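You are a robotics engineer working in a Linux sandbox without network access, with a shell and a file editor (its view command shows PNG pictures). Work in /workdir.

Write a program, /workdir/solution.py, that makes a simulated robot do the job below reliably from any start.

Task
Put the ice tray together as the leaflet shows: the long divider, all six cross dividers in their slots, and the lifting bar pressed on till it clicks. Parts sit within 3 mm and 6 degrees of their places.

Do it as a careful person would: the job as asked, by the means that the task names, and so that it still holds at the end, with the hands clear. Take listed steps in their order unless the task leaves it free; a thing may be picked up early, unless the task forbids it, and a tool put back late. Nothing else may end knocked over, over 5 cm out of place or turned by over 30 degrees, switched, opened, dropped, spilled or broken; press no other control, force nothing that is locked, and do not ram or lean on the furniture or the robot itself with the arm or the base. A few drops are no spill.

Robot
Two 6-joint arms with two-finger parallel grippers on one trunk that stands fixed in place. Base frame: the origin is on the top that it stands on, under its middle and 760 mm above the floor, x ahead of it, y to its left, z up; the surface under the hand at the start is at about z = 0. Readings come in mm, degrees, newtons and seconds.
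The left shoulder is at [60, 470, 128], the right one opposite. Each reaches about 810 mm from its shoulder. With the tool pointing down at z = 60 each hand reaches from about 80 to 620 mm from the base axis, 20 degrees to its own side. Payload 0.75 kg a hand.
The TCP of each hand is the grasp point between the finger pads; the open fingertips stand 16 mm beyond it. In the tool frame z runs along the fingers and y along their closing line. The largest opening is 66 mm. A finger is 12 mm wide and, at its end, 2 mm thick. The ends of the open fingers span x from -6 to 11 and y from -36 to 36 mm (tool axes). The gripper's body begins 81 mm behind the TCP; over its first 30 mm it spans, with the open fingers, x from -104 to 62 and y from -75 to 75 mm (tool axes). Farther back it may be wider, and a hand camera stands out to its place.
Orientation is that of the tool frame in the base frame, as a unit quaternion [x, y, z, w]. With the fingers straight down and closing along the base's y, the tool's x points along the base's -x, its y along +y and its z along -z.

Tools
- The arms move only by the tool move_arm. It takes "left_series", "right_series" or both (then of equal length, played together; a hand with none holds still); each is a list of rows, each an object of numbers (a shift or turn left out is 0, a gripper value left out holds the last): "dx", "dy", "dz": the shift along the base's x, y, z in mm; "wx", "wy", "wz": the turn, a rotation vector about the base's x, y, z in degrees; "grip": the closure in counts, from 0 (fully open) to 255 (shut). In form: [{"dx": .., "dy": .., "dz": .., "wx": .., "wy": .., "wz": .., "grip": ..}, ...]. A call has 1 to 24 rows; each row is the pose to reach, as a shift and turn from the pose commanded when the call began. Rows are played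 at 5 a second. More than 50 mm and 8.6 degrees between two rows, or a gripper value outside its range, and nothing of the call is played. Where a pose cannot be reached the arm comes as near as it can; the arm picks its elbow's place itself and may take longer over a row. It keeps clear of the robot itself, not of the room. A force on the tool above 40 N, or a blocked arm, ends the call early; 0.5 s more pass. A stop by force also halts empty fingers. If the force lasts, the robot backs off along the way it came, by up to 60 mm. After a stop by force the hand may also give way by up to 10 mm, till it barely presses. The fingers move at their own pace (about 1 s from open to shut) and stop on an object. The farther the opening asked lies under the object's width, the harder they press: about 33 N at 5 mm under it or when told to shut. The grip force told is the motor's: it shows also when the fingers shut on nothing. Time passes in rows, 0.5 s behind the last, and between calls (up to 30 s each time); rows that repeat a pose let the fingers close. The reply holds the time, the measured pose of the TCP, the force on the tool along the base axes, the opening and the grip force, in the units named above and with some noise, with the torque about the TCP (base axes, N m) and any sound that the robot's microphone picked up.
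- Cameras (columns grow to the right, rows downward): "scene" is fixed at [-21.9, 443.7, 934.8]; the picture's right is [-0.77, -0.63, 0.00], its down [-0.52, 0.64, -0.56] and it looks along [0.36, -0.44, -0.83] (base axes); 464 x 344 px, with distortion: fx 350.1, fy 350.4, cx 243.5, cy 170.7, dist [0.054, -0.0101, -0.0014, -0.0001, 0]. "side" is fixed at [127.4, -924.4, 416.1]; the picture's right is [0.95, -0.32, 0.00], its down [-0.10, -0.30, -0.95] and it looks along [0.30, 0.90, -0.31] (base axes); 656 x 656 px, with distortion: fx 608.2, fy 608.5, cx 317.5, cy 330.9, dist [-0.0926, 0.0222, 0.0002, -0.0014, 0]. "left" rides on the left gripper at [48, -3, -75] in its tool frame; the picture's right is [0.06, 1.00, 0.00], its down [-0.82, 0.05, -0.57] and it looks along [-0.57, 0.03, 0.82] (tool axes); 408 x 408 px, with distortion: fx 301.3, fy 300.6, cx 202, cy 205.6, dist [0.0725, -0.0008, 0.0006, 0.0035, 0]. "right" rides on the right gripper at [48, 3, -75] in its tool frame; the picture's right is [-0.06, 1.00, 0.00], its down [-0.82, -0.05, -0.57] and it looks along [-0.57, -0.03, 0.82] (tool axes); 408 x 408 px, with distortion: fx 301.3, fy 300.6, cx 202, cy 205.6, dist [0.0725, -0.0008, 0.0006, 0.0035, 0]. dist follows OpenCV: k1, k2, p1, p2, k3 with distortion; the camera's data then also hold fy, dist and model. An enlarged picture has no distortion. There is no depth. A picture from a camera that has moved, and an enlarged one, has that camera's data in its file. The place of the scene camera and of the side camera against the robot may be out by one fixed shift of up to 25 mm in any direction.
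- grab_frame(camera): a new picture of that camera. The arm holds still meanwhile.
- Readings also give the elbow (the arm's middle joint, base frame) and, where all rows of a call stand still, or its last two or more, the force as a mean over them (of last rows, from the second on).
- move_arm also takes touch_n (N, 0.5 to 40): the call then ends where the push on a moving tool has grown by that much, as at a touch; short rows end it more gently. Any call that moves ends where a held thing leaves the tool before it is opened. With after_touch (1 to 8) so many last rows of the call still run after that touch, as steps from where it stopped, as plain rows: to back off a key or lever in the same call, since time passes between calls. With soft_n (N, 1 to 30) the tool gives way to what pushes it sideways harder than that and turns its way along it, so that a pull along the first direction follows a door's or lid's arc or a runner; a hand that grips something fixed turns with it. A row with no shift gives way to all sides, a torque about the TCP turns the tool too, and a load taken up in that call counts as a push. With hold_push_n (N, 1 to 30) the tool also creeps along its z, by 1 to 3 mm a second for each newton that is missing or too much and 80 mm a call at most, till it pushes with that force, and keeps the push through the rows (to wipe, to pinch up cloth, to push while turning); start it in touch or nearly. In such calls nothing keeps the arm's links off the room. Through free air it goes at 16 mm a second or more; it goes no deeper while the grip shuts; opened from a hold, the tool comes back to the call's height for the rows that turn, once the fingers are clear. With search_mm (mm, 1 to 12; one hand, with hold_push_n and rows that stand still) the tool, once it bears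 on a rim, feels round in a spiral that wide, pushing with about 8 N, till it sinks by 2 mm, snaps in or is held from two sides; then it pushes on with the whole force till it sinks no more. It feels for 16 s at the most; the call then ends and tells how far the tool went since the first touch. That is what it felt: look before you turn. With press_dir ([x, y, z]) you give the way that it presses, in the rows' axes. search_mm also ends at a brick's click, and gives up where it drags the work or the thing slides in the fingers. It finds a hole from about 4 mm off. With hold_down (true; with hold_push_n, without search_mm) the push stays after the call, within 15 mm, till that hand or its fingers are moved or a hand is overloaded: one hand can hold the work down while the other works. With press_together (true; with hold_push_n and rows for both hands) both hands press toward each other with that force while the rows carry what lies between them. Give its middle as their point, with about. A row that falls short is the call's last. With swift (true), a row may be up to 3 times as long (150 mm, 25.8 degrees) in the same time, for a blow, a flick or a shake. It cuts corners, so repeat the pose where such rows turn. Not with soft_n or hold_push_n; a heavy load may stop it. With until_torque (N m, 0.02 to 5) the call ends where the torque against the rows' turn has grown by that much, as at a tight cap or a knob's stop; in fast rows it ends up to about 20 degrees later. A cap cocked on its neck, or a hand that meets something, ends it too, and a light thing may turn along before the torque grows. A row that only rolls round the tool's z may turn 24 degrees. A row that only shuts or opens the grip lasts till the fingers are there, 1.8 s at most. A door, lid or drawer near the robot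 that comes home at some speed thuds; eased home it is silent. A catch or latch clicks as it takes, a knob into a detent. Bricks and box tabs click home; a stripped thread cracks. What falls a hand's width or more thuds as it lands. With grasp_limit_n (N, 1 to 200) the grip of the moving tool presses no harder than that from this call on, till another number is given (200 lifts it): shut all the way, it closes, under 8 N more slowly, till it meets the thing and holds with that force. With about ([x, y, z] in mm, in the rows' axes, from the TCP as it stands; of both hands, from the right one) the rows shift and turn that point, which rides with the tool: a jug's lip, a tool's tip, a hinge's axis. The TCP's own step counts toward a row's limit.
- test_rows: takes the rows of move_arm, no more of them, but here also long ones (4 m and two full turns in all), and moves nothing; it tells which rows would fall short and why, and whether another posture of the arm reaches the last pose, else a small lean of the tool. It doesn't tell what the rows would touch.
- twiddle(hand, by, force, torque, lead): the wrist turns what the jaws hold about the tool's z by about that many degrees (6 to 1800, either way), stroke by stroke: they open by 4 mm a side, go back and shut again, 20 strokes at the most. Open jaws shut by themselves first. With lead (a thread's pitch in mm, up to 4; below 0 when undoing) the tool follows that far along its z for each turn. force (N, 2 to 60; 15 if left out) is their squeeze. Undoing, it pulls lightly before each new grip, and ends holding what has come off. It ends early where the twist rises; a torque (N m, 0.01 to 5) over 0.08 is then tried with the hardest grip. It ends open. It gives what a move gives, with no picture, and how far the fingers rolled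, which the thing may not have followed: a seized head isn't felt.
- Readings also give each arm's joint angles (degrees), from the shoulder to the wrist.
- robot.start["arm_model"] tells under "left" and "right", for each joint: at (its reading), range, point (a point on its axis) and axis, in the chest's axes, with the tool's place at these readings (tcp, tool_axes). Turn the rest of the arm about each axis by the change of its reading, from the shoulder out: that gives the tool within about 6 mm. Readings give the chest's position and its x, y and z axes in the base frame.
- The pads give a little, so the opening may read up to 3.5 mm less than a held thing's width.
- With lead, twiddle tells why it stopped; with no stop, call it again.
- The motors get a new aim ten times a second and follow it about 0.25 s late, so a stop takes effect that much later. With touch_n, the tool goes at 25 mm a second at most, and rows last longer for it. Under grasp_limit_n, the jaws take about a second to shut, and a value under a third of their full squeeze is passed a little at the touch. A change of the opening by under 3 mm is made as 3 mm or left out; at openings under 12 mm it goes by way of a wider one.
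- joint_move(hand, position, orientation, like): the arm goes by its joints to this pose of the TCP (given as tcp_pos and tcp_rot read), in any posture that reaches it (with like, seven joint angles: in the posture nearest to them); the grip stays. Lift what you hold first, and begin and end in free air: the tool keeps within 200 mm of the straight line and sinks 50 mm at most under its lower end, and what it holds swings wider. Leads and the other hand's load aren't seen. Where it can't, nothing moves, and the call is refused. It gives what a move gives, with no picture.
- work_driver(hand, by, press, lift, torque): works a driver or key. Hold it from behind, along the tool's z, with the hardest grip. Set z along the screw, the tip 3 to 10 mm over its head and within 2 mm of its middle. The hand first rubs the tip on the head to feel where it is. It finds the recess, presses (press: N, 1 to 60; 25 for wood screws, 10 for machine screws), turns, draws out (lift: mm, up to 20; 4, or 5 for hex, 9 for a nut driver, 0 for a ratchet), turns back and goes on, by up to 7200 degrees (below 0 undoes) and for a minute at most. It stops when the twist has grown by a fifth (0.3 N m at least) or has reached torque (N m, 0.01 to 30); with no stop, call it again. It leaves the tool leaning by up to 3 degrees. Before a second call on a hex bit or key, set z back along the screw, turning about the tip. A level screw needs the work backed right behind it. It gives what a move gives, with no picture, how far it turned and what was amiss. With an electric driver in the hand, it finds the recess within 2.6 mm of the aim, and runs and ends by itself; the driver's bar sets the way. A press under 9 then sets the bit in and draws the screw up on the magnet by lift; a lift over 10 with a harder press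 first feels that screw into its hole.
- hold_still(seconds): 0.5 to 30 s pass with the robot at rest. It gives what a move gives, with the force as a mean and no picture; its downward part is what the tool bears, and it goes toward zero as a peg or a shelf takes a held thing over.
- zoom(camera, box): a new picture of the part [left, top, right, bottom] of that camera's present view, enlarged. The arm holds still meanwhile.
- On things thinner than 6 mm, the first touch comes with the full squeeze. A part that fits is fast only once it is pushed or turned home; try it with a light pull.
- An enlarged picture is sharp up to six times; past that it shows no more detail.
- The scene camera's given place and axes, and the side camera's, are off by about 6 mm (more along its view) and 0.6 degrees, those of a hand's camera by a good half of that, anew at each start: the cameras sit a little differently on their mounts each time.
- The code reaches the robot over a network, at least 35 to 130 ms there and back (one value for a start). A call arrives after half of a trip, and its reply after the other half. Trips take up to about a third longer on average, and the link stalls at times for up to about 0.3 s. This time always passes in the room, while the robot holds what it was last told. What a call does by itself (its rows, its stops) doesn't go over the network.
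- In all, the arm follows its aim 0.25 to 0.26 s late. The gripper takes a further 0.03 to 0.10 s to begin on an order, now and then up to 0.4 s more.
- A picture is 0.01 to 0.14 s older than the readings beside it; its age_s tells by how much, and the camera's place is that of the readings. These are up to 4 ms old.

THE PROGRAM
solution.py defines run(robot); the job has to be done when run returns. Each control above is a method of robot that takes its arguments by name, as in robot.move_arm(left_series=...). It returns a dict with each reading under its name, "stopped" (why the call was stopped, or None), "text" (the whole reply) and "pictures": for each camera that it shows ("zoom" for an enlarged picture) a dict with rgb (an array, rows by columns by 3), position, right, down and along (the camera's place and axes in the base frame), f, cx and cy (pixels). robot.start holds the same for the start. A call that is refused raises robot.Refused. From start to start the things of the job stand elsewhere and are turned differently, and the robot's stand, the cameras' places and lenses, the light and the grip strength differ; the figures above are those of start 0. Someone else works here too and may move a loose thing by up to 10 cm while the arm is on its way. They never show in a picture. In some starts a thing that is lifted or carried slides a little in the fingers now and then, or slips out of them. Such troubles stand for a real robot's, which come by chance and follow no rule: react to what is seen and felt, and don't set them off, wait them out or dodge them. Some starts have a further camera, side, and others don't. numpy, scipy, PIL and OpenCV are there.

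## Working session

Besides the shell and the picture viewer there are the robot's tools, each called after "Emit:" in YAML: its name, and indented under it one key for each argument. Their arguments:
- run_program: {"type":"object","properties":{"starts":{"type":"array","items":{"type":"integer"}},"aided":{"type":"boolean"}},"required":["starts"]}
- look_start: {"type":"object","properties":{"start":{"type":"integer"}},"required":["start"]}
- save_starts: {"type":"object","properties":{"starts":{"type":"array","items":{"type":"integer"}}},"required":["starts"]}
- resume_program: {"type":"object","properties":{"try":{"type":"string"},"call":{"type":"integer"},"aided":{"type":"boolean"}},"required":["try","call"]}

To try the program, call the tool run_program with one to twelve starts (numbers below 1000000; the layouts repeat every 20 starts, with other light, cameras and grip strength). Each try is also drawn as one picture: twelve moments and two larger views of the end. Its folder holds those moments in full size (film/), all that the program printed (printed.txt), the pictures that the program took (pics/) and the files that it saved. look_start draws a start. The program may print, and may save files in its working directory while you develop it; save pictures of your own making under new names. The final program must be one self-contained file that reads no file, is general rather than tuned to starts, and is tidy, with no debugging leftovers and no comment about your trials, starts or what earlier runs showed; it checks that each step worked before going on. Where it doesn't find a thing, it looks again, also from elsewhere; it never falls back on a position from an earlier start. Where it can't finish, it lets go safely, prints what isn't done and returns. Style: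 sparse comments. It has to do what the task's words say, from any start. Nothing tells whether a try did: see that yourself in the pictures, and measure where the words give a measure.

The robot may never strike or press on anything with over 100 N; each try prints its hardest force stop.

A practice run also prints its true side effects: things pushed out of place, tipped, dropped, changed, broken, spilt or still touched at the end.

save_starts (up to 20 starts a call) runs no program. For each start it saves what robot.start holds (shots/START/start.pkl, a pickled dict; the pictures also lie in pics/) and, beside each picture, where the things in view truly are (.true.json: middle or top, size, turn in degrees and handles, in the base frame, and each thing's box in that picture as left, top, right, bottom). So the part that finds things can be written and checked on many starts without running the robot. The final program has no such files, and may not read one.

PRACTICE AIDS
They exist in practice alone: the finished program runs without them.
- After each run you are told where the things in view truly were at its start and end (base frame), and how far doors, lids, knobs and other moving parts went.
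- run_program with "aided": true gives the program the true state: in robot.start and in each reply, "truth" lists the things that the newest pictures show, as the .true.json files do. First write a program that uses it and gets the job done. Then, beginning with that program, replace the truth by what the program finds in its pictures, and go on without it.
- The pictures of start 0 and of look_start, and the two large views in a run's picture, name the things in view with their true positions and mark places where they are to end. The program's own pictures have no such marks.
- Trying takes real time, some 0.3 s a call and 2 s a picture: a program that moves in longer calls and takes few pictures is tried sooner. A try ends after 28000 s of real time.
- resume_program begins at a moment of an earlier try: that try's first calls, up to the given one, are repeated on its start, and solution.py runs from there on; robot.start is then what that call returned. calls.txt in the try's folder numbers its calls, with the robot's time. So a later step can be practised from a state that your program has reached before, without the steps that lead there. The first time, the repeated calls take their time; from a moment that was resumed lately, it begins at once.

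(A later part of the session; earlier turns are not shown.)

Emit:
run_program:
  starts: [0]
  aided: true

```text
start 0: the program ran to its end; ended at 2 s after 11 calls; force stops 0; side effects: none; picture: runs/002_start0/film.png
truly, at the start (base frame, mm): ice tray middle [314.0, 22.0, 18.0], turned -86.0 degrees; long divider middle [334.0, -292.0, 31.0], turned -92.0 degrees; cross divider middle [308.0, 405.0, 34.0], turned 0.0 degrees; cross divider middle [308.0, 367.0, 34.0], turned 0.0 degrees; cross divider middle [308.0, 329.0, 34.0], turned 0.0 degrees; cross divider middle [308.0, 291.0, 34.0], turned 0.0 degrees; cross divider middle [308.0, 253.0, 34.0], turned 0.0 degrees; cross divider middle [308.0, 215.0, 34.0], turned 0.0 degrees; lifting bar middle [274.0, -290.0, 34.0], turned -92.0 degrees; divider rack middle [308.0, 310.0, 11.0], turned -90.0 degrees; crisper box middle [475.0, 606.0, 86.0], turned -90.0 degrees; nutcracker lever middle [667.0, 462.0, 200.0], turned to 100.0 degrees (shut 0.0, open 100.0); coffee mill crank middle [650.0, 36.0, 237.0], turned to 0.0 degrees (shut 0.0, open 360.0); drying board middle [304.0, -291.0, 11.0], turned -92.0 degrees; nutcracker middle [527.0, 462.0, 29.0], turned -90.0 degrees
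truly, at the end (base frame, mm): ice tray middle [314.0, 22.0, 18.0], turned -86.0 degrees; long divider middle [334.0, -292.0, 31.0], turned -92.0 degrees; cross divider middle [308.0, 405.0, 34.0], turned 0.0 degrees; cross divider middle [308.0, 367.0, 34.0], turned 0.0 degrees; cross divider middle [308.0, 329.0, 34.0], turned 0.0 degrees; cross divider middle [308.0, 291.0, 34.0], turned 0.0 degrees; cross divider middle [308.0, 253.0, 34.0], turned 0.0 degrees; cross divider middle [308.0, 215.0, 34.0], turned 0.0 degrees; lifting bar middle [274.0, -290.0, 34.0], turned -92.0 degrees; divider rack middle [308.0, 310.0, 11.0], turned -90.0 degrees; crisper box middle [475.0, 606.0, 86.0], turned -90.0 degrees; nutcracker lever middle [667.0, 462.0, 200.0], turned to 100.0 degrees (shut 0.0, open 100.0); drying board middle [304.0, -291.0, 11.0], turned -92.0 degrees; nutcracker middle [527.0, 462.0, 29.0], turned -90.0 degrees; coffee mill crank middle [650.0, 36.0, 237.0], turned to 0.0 degrees (shut 0.0, open 360.0)
truly, parts that move: nutcracker lever turns from 0 (shut) to 100 (open) degrees: 100 at the start, 100 to 100 on the way, 100 at the end; coffee mill crank turns from 0 (shut) to 360 (open) degrees: 0 at the start, 0 to 0 on the way, 0 at the end
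ce: 0.1
right_joint angles: [70.1, 33.9, 0.0, 44.8, 0.1, 103.4, 69.8]
right_elbow: [134.0, -266.1, 343.9]
right joints allow a turn about the tool's z of: [100.0, -240.0]
chest position: [0.0, 0.0, 128.0]
chest axes: [[1.0, 0.0, 0.0], [0.0, 1.0, 0.0], [0.0, 0.0, 1.0]]
[]
taken
[{'name': 'ice tray', 'centre': [314.0, 22.0, 18.0], 'size': [246.0, 102.0, 36.0], 'yaw': -86.0, 'tilt': 0, 'foot_top_z': [0.0, 36.0]}, {'name': 'long divider', 'centre': [334.0, -292.0, 31.0], 'size': [239.0, 3.0, 42.0], 'yaw': -92.0, 'tilt': 0, 'foot_top_z': [10.0, 52.0]}, {'name': 'cross divider', 'centre': [308.0, 405.0, 34.0], 'size': [95.0, 3.0, 48.0], 'yaw': 0.0, 'tilt': 0, 'foot_top_z': [10.0, 58.0]}, {'name': 'cross divider', 'centre': [308.0, 367.0, 34.0], 'size': [95.0, 3.0, 48.0], 'yaw': 0.0, 'tilt': 0, 'foot_top_z': [10.0, 58.0]}, {'name': 'cross divider', 'centre': [308.0, 329.0, 34.0], 'size': [95.0, 3.0, 48.0], 'yaw': 0.0, 'tilt': 0, 'foot_top_z': [10.0, 58.0]}, {'name': 'cross divider', 'centre': [308.0, 291.0, 34.0], 'size': [95.0, 3.0, 48.0], 'yaw': 0.0, 'tilt': 0, 'foot_top_z': [10.0, 58.0]}, {'name': 'cross divider', 'centre': [308.0, 253.0, 34.0], 'size': [95.0, 3.0, 48.0], 'yaw': 0.0, 'tilt': 0, 'foot_top_z': [10.0, 58.0]}, {'name': 'cross divider', 'centre': [308.0, 215.0, 34.0], 'size': [95.0, 3.0, 48.0], 'yaw': 0.0, 'tilt': 0, 'foot_top_z': [10.0, 58.0]}, {'name': 'lifting bar', 'centre': [274.0, -290.0, 34.0], 'size': [216.0, 12.0, 36.0], 'yaw': -92.0, 'tilt': 0, 'foot_top_z': [16.0, 52.0]}, {'name': 'divider rack', 'centre': [308.0, 310.0, 11.0], 'size': [240.0, 120.0, 22.0], 'yaw': -90.0, 'tilt': 0, 'foot_top_z': [0.0, 22.0]}, {'name': 'crisper box', 'centre': [475.0, 606.0, 86.0], 'size': [200.0, 400.0, 170.0], 'yaw': -90.0, 'tilt': 0, 'foot_top_z': [0.0, 173.0]}, {'name':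 'nutcracker lever', 'centre': [667.0, 462.0, 200.0], 'handles': [[684.0, 462.0, 296.0]], 'moves': 'turns', 'axis': [0.0, 1.0, 0.0], 'pivot': [639.0, 462.0, 45.0], 'now': 100.0, 'shut_open': [0.0, 100.0]}, {'name': 'drying board', 'centre': [304.0, -291.0, 11.0], 'size': [260.0, 120.0, 22.0], 'yaw': -92.0, 'tilt': 0, 'foot_top_z': [0.0, 22.0]}, {'name': 'nutcracker', 'centre': [527.0, 462.0, 29.0], 'size': [90.0, 345.0, 58.0], 'yaw': -90.0, 'tilt': 0, 'foot_top_z': [0.0, 59.0]}, {'name': 'coffee mill crank', 'centre': [650.0, 36.0, 237.0], 'handles': [[650.0, 18.0, 260.0]], 'moves': 'turns', 'axis': [0.0, 1.0, 0.0], 'pivot': [650.0, 68.0, 170.0], 'now': 0.0, 'shut_open': [0.0, 360.0]}]
```

```bash
cd /workdir; ls -R runs/002_start0; cat runs/002_start0/calls.txt; head -c 3500 runs/002_start0/printed.txt
```

```text
runs/002_start0:
calls.txt
film
film.png
pics
printed.txt
solution.py

runs/002_start0/film:
00_0s.png
01_0s.png
02_0s.png
03_0s.png
04_0s.png
05_0s.png
06_2s.png
07_2s.png
08_2s.png
09_2s.png
10_2s.png
11_2s.png

runs/002_start0/pics:
000_left.json
000_left.png
000_right.json
000_right.png
000_scene.json
000_scene.png
000_side.json
000_side.png
001_zoom.json
001_zoom.png
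002_zoom.json
002_zoom.png
003_zoom.json
003_zoom.png
004_zoom.json
004_zoom.png
005_zoom.json
005_zoom.png
006_zoom.json
006_zoom.png
007_zoom.json
007_zoom.png
008_zoom.json
008_zoom.png
009_zoom.json
009_zoom.png
011_right.json
011_right.png
1 0.1 s zoom
2 0.1 s zoom
3 0.2 s zoom
4 0.3 s zoom
5 0.4 s zoom
6 0.5 s zoom
7 0.5 s zoom
8 0.6 s zoom
9 0.7 s zoom
10 1.9 s move_arm
11 2.0 s grab_frame
dict_keys(['stopped', 'text', 'clock', 'left_tcp_pos', 'left_tcp_rot', 'left_contact_force', 'left_moment', 'left_finger_gap', 'left_grip_force', 'left_joint angles', 'left_elbow', 'right_tcp_pos', 'right_tcp_rot', 'right_contact_force', 'right_moment', 'right_finger_gap', 'right_grip_force', 'right_joint angles', 'right_elbow', 'chest position', 'chest axes', 'truth', 'pictures', 'arm_model'])
2.45 times; it has an f, cx and cy of its own
{'position': array([ 127.4, -924.4,  416.1]), 'right': array([ 0.9484, -0.317 ,  0.    ]), 'down': array([-0.0997, -0.2983, -0.9493]), 'along': array([ 0.3009,  0.9003, -0.3145]), 'f': 1487.3, 'cx': -202.4, 'cy': 284.5, 'age_s': 0.019} (656, 656, 3)
{'position': array([242.6,   4.9, 288.2]), 'right': array([ 0.0558,  0.9983, -0.0147]), 'down': array([ 0.8222, -0.0376,  0.568 ]), 'along': array([ 0.5665, -0.0438, -0.8229]), 'f': 622.4, 'cx': 329.7, 'cy': 413.6, 'age_s': 0.021} (408, 408, 3)
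clock: 1.9
left_tcp_pos: [352.4, 397.7, 298.8]
left_tcp_rot: [0.001, 1.0, 0.001, -0.004]
left_contact_force: [-0.6, 0.2, -0.5]
left_moment: [-0.02, -0.12, -0.01]
left_finger_gap: 66.1
left_grip_force: 0.0
left_joint angles: [13.9, -9.4, 0.0, 86.9, 0.0, 103.0, 13.8]
left_elbow: [70.3, 468.0, 433.9]
right_tcp_pos: [231.1, 3.7, 202.8]
right_tcp_rot: [-0.002, 1.0, -0.018, -0.007]
right_contact_force: [2.1, 7.6, 2.1]
right_moment: [-0.07, 0.04, 0.02]
right_finger_gap: 66.1
right_grip_force: 0.1
right_joint angles: [70.1, 33.9, 0.0, 44.8, 0.1, 103.4, 69.8]
right_elbow: [134.0, -266.1, 343.9]
right joints allow a turn about the tool's z of: [100.0, -240.0]
chest position: [0.0, 0.0, 128.0]
chest axes: [[1.0, 0.0, 0.0], [0.0, 1.0, 0.0], [0.0, 0.0, 1.0]]
[]
taken
[{'name': 'ice tray', 'centre': [314.0, 22.0, 18.0], 'size': [246.0, 102.0, 36.0], 'yaw': -86.0, 'tilt': 0, 'foot_top_z': [0.0, 36.0]}, {'name': 'long divider', 'centre': [334.0, -292.0, 31.0], 'size': [239.0, 3.0, 42.0], 'yaw': -92.0, 'tilt': 0, 'foot_top_z': [10.0, 52.0]}, {'name': 'cross divider', 'centre': [308.0, 405.0, 34.0], 'size': [95.0, 3.0, 48.0], 'yaw': 0.0, 'tilt': 0, 'foot_top_z': [10.0, 58.0]}, {'name': 'cross divider', 'centre': [308.0, 367.0, 34.0], 'size': [95.0, 3.0, 48.0], 'yaw': 0.0, 'tilt': 0, 'foot_top_z': [10.0, 58.0]}, {'name': 'cross divider', 'centre': [308.0, 329.0, 34.0], 'size': [95.0, 3.0, 48.0], 'yaw': 0.0, 'tilt': 0, 'foot_top_z': [10.0, 58.0]}, {'name': 'cross divider', 'centre': [308.0, 291.0, 34.0], 'size': [95.0, 3.0, 48.0], 'yaw': 0.0, 'tilt': 0, 'foot_top_z': [10.0, 58.0]}, {'name': 'cross divider', 'centre': [308.0, 253.0, 34.0], 'size': [95.0, 3.0, 48.0], 'yaw': 0.0, 'tilt': 0, 'foot_top_z': [10.0, 58.0]}, {'name': 'cross divider', 'centre': [308.0, 215.0, 34.0], 'size': [95.0, 3.0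, 48.0], 'yaw': 0.0, 'tilt': 0, 'foot_top_z': [10.0, 58.0]}, {'name': 'lifting bar', 'centre': [274.0, -290.0, 34.0], 'size': [216.0, 12.0, 36.0], 'yaw': -92.0, 'tilt': 0, 'foot_top_z': [16.0, 52.0]}, {'name': 'divider rack', 'centre': [308.0, 310.0, 11.0], 'size': [240.0, 120.0, 22.0], 'yaw': -90.0, 'tilt': 0, 'foot_top_z': [0.0, 22.0]}, {'name': 'crisper box', 'centre': [475.0, 606.0, 86.0], 'size': [200.0, 400.0, 170.0], 'yaw': -90.0, 'tilt': 0, 'foot_top_z': [0.0, 173.0]}, {'name': 'nutcracker lever', 'centre': [667.0, 462.0, 200.0], 'handles': [[684.0, 462.0, 296.0]], 'moves': 'turns', 'axis': [0.0, 1.0, 0.0], 'pivot': [639.0, 462.0, 45.0], 'now': 100.0, 'shut_open': [0.0, 100.0]}, {'name': 'drying board', 'centre': [304.0, -291.0, 11.0], 'size
```

```bash
cd /workdir; cat > mont.py <<'E'
import sys
from PIL import Image, ImageDraw
out=sys.argv[1]; n=int(sys.argv[2]); sz=int(sys.argv[3]); fs=sys.argv[4:]
W=Image.new('RGB',(sz*n,sz*((len(fs)+n-1)//n)))
for i,f in enumerate(fs):
    im=Image.open(f).convert('RGB'); k=sz/max(im.size)
    im=im.resize((int(im.width*k),int(im.height*k)),Image.LANCZOS)
    ImageDraw.Draw(im).text((3,3),f.split('/')[-1],fill=(255,255,0))
    W.paste(im,((i%n)*sz,(i//n)*sz))
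W.save(out)
E
python3 mont.py /tmp/m.png 3 656 runs/002_start0/pics/00[2-7]_zoom.png
```

```text
(no output)
```

View /tmp/m.png

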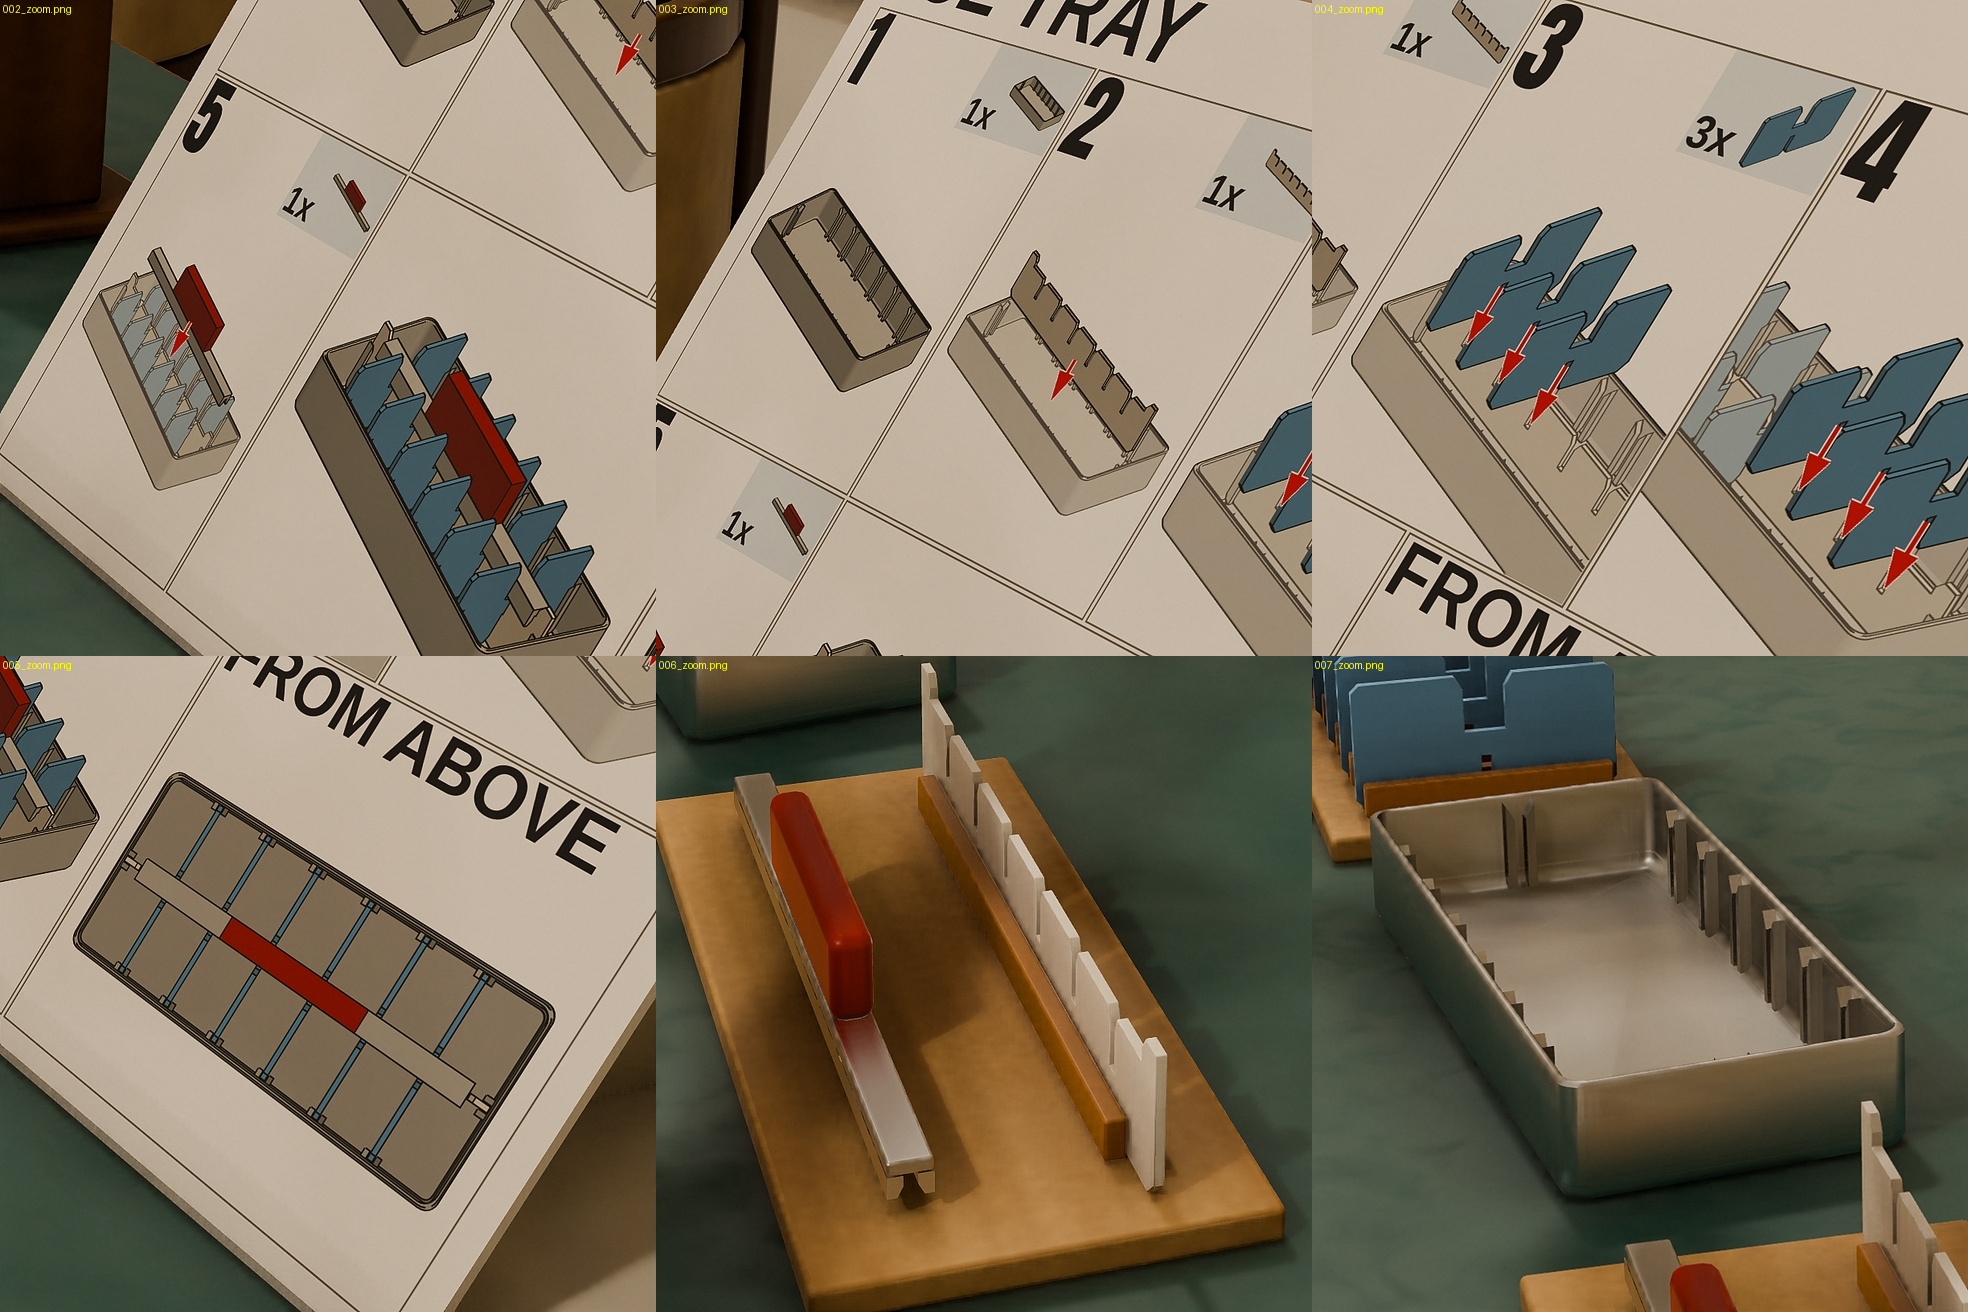

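View /workdir/runs/002_start0/film.png

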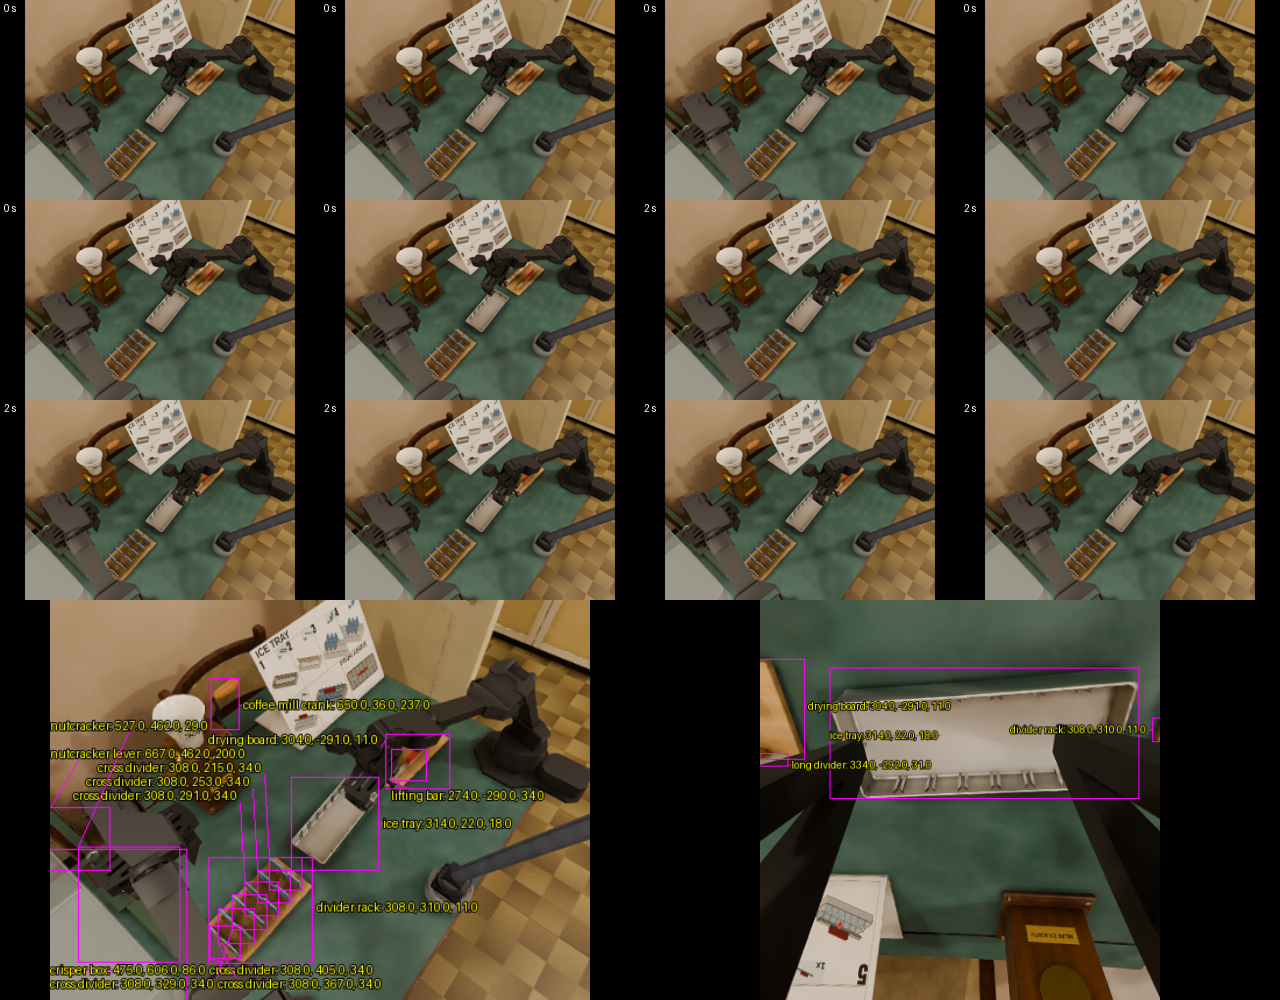

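Emit:
save_starts:
  starts: [20,21,22,23,24,25,26,27,28,29,30,31,32,33,34,35,36,37,38,39]

```text
shots/20: start.pkl, pics/000_scene.true.json, pics/000_right.true.json, pics/000_left.true.json, pics/000_side.true.json
shots/21: start.pkl, pics/000_scene.true.json, pics/000_right.true.json, pics/000_left.true.json, pics/000_side.true.json
shots/22: start.pkl, pics/000_scene.true.json, pics/000_right.true.json, pics/000_left.true.json, pics/000_side.true.json
shots/23: start.pkl, pics/000_scene.true.json, pics/000_right.true.json, pics/000_left.true.json, pics/000_side.true.json
shots/24: start.pkl, pics/000_scene.true.json, pics/000_right.true.json, pics/000_left.true.json, pics/000_side.true.json
shots/25: start.pkl, pics/000_scene.true.json, pics/000_right.true.json, pics/000_left.true.json, pics/000_side.true.json
shots/26: start.pkl, pics/000_scene.true.json, pics/000_right.true.json, pics/000_left.true.json, pics/000_side.true.json
shots/27: start.pkl, pics/000_scene.true.json, pics/000_right.true.json, pics/000_left.true.json, pics/000_side.true.json
shots/28: start.pkl, pics/000_scene.true.json, pics/000_right.true.json, pics/000_left.true.json, pics/000_side.true.json
shots/29: start.pkl, pics/000_scene.true.json, pics/000_right.true.json, pics/000_left.true.json, pics/000_side.true.json
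shots/30: start.pkl, pics/000_scene.true.json, pics/000_right.true.json, pics/000_left.true.json, pics/000_side.true.json
shots/31: start.pkl, pics/000_scene.true.json, pics/000_right.true.json, pics/000_left.true.json, pics/000_side.true.json
shots/32: start.pkl, pics/000_scene.true.json, pics/000_right.true.json, pics/000_left.true.json, pics/000_side.true.json
shots/33: start.pkl, pics/000_scene.true.json, pics/000_right.true.json, pics/000_left.true.json, pics/000_side.true.json
shots/34: start.pkl, pics/000_scene.true.json, pics/000_right.true.json, pics/000_left.true.json, pics/000_side.true.json
shots/35: start.pkl, pics/000_scene.true.json, pics/000_right.true.json, pics/000_left.true.json, pics/000_side.true.json
shots/36: start.pkl, pics/000_scene.true.json, pics/000_right.true.json, pics/000_left.true.json, pics/000_side.true.json
shots/37: start.pkl, pics/000_scene.true.json, pics/000_right.true.json, pics/000_left.true.json, pics/000_side.true.json
shots/38: start.pkl, pics/000_scene.true.json, pics/000_right.true.json, pics/000_left.true.json, pics/000_side.true.json
shots/39: start.pkl, pics/000_scene.true.json, pics/000_right.true.json, pics/000_left.true.json, pics/000_side.true.json
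```

```bash
cd /workdir; cat > lay2.py <<'E'
import json,pickle,glob,sys
for s0 in range(20):
  for s in (s0,s0+20):
    d=pickle.load(open(f'shots/{s}/start.pkl','rb'))
    th={}
    for f in glob.glob(f'shots/{s}/pics/*.true.json'):
        for t in json.load(open(f))['things']:
            th[t['name']]=t
    b=th['lifting bar'];t=th['ice tray']
    print(s,len(d['pictures']),d['pictures']['scene']['position'],d['pictures']['scene']['f'],d['pictures']['right']['f'],d['pictures']['right']['dist'][:2],'bar',b['centre'],b['yaw'],b['tilt'],'tray',t['centre'],t['yaw'])
E
python3 lay2.py
```

```text
0 4 [-21.9 443.7 934.8] 350.1 301.3 [ 0.0725 -0.0008] bar [274.0, -290.0, 34.0] -92.0 0 tray [314.0, 22.0, 18.0] -86.0
20 4 [-161.9 -580.2  792.9] 357.1 301.3 [ 0.0725 -0.0008] bar [274.0, -290.0, 34.0] -92.0 0 tray [314.0, 22.0, 18.0] -86.0
1 4 [-120.1 -474.2  900.2] 356.4 301.3 [ 0.0725 -0.0008] bar [232.0, -356.0, 11.0] 90.0 72 tray [270.0, -20.0, 18.0] -97.0
21 4 [-239.3 -884.1  992.5] 479.0 301.3 [ 0.0725 -0.0008] bar [232.0, -356.0, 11.0] 90.0 72 tray [270.0, -20.0, 18.0] -97.0
2 4 [ 776.3 -567.9  810.9] 309.4 301.3 [ 0.0725 -0.0008] bar [226.0, -276.0, 12.0] -110.0 100 tray [309.0, -7.0, 18.0] -106.0
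22 4 [-682.1 1416.8 1441.3] 479.0 301.3 [ 0.0725 -0.0008] bar [226.0, -276.0, 12.0] -110.0 100 tray [309.0, -7.0, 18.0] -106.0
3 4 [-194.5 -643.  1153.1] 479.0 301.3 [ 0.0725 -0.0008] bar [231.0, -361.0, 12.0] 92.0 70 tray [341.0, -41.0, 18.0] 3.0
23 4 [ -29.8 -797.2 1119.8] 479.0 301.3 [ 0.0725 -0.0008] bar [231.0, -361.0, 12.0] 92.0 70 tray [341.0, -41.0, 18.0] 3.0
4 4 [-232.  -479.   731.7] 377.6 301.3 [ 0.0725 -0.0008] bar [271.0, -295.0, 34.0] -89.0 0 tray [331.0, -7.0, 18.0] -59.0
24 4 [-440.6 -631.8  969.9] 479.0 301.3 [ 0.0725 -0.0008] bar [270.0, -295.0, 34.0] -89.0 0 tray [331.0, -7.0, 18.0] -59.0
5 4 [-238.3  477.1  720.7] 465.3 301.3 [ 0.0725 -0.0008] bar [278.0, -310.0, 34.0] -90.0 0 tray [339.0, -9.0, 18.0] -135.0
25 4 [ 202.3 -885.7  646.2] 454.0 301.3 [ 0.0725 -0.0008] bar [278.0, -310.0, 34.0] -90.0 0 tray [339.0, -9.0, 18.0] -135.0
6 4 [1025.2  133.8  741.6] 387.9 301.3 [ 0.0725 -0.0008] bar [278.0, -260.0, 34.0] -90.0 0 tray [342.0, 77.0, 18.0] 161.0
26 4 [  34.5 -506.7  907.2] 382.9 301.3 [ 0.0725 -0.0008] bar [278.0, -260.0, 34.0] -90.0 0 tray [342.0, 77.0, 18.0] 161.0
7 4 [-183.3 -707.7 1182.8] 479.0 301.3 [ 0.0725 -0.0008] bar [270.0, -294.0, 34.0] -90.0 0 tray [341.0, -30.0, 18.0] -37.0
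27 4 [-185.2 -787.8 1126.1] 479.0 301.3 [ 0.0725 -0.0008] bar [270.0, -294.0, 34.0] -90.0 0 tray [341.0, -30.0, 18.0] -37.0
8 4 [149.3 570.5 840.7] 360.2 301.3 [ 0.0725 -0.0008] bar [270.0, -320.0, 34.0] -93.0 0 tray [338.0, -49.0, 18.0] 149.0
28 4 [ -62.2 -577.4  813. ] 384.1 301.3 [ 0.0725 -0.0008] bar [270.0, -320.0, 34.0] -93.0 0 tray [338.0, -49.0, 18.0] 149.0
9 4 [-378.7 -759.6 1026.7] 479.0 301.3 [ 0.0725 -0.0008] bar [316.0, -328.0, 13.0] 94.0 113 tray [258.0, -20.0, 18.0] -90.0
29 4 [-272.  -641.7  652.7] 378.0 301.3 [ 0.0725 -0.0008] bar [316.0, -328.0, 13.0] 94.0 113 tray [258.0, -20.0, 18.0] -90.0
10 4 [-185.2  542.   678.5] 456.5 301.3 [ 0.0725 -0.0008] bar [306.0, -348.0, 22.0] -89.0 69 tray [350.0, -46.0, 18.0] -25.0
30 4 [-399.  -662.4 1055.7] 479.0 301.3 [ 0.0725 -0.0008] bar [306.0, -348.0, 22.0] -89.0 69 tray [350.0, -46.0, 18.0] -25.0
11 4 [-336.  -714.1 1108.9] 479.0 301.3 [ 0.0725 -0.0008] bar [282.0, -388.0, 28.0] -95.0 0 tray [327.0, 18.0, 18.0] -23.0
31 4 [ -234.6 -1096.5  1421.2] 479.0 301.3 [ 0.0725 -0.0008] bar [282.0, -388.0, 28.0] -95.0 0 tray [327.0, 18.0, 18.0] -23.0
12 4 [-415.3 -762.   976.6] 479.0 301.3 [ 0.0725 -0.0008] bar [250.0, -381.0, 16.0] -87.0 90 tray [320.0, -33.0, 18.0] 71.0
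32 4 [626.6 535.4 805.2] 371.6 301.3 [ 0.0725 -0.0008] bar [250.0, -381.0, 16.0] -87.0 90 tray [320.0, -33.0, 18.0] 71.0
13 4 [809.5 386.8 816. ] 357.6 301.3 [ 0.0725 -0.0008] bar [377.0, -364.0, 13.0] 90.0 113 tray [333.0, -20.0, 18.0] -11.0
33 4 [846.9 334.3 821.5] 355.6 301.3 [ 0.0725 -0.0008] bar [377.0, -364.0, 13.0] 90.0 113 tray [333.0, -20.0, 18.0] -11.0
14 4 [-240.4  388.5  786.2] 453.4 301.3 [ 0.0725 -0.0008] bar [263.0, -359.0, 28.0] 102.0 0 tray [334.0, 9.0, 18.0] 157.0
34 4 [-213.4  399.7  801.2] 435.2 301.3 [ 0.0725 -0.0008] bar [263.0, -359.0, 28.0] 102.0 0 tray [334.0, 9.0, 18.0] 157.0
15 4 [-563.8  481.7  942.1] 479.0 301.3 [ 0.0725 -0.0008] bar [275.0, -314.0, 34.0] -91.0 0 tray [333.0, -2.0, 18.0] -25.0
35 4 [1018.5 -166.3  775.4] 391.2 301.3 [ 0.0725 -0.0008] bar [275.0, -314.0, 34.0] -91.0 0 tray [333.0, -2.0, 18.0] -25.0
16 4 [-155.4 -570.2  805.2] 366.0 301.3 [ 0.0725 -0.0008] bar [300.0, -300.0, 16.0] -94.0 90 tray [337.0, -15.0, 18.0] 173.0
36 4 [861.7 441.4 710.4] 360.9 301.3 [ 0.0725 -0.0008] bar [300.0, -300.0, 16.0] -94.0 90 tray [337.0, -15.0, 18.0] 173.0
17 4 [ -96.8 -489.8  846.2] 372.7 301.3 [ 0.0725 -0.0008] bar [269.0, -312.0, 34.0] -88.0 0 tray [341.0, -11.0, 18.0] 87.0
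37 4 [-124.6 -738.9 1119.7] 479.0 301.3 [ 0.0725 -0.0008] bar [269.0, -312.0, 34.0] -88.0 0 tray [341.0, -11.0, 18.0] 87.0
18 4 [ 225.  -829.   614.1] 432.4 301.3 [ 0.0725 -0.0008] bar [225.0, -285.0, 12.0] -95.0 105 tray [316.0, 0.0, 18.0] -90.0
38 4 [-265.1  499.8  639.7] 479.0 301.3 [ 0.0725 -0.0008] bar [224.0, -285.0, 12.0] -95.0 105 tray [316.0, 0.0, 18.0] -90.0
19 4 [-168.7  417.8  837.3] 380.6 301.3 [ 0.0725 -0.0008] bar [188.0, -371.0, 12.0] -90.0 113 tray [291.0, -47.0, 18.0] 17.0
39 4 [-123.3  394.9  880.2] 354.4 301.3 [ 0.0725 -0.0008] bar [188.0, -371.0, 12.0] -90.0 113 tray [291.0, -47.0, 18.0] 17.0
```

```bash
cd /workdir; cat > solution.py <<'E'
import numpy as np
def proj(p,X):
    d=np.array(X)-p['position']
    return np.array([d@p['right'],d@p['down']])/(d@p['along'])*p['f']+[p['cx'],p['cy']]
def run(robot):
    b=[t for t in robot.start['truth'] if t['name']=='lifting bar'][0]
    p=robot.start['pictures']['side']
    u=proj(p,b['centre']); h=p['f']*110/np.linalg.norm(np.array(b['centre'])-p['position'])
    robot.zoom(camera='side',box=[int(max(0,u[0]-h)),int(max(0,u[1]-h)),int(min(656,u[0]+h)),int(min(656,u[1]+h))])
E
```

```text
(no output)
```

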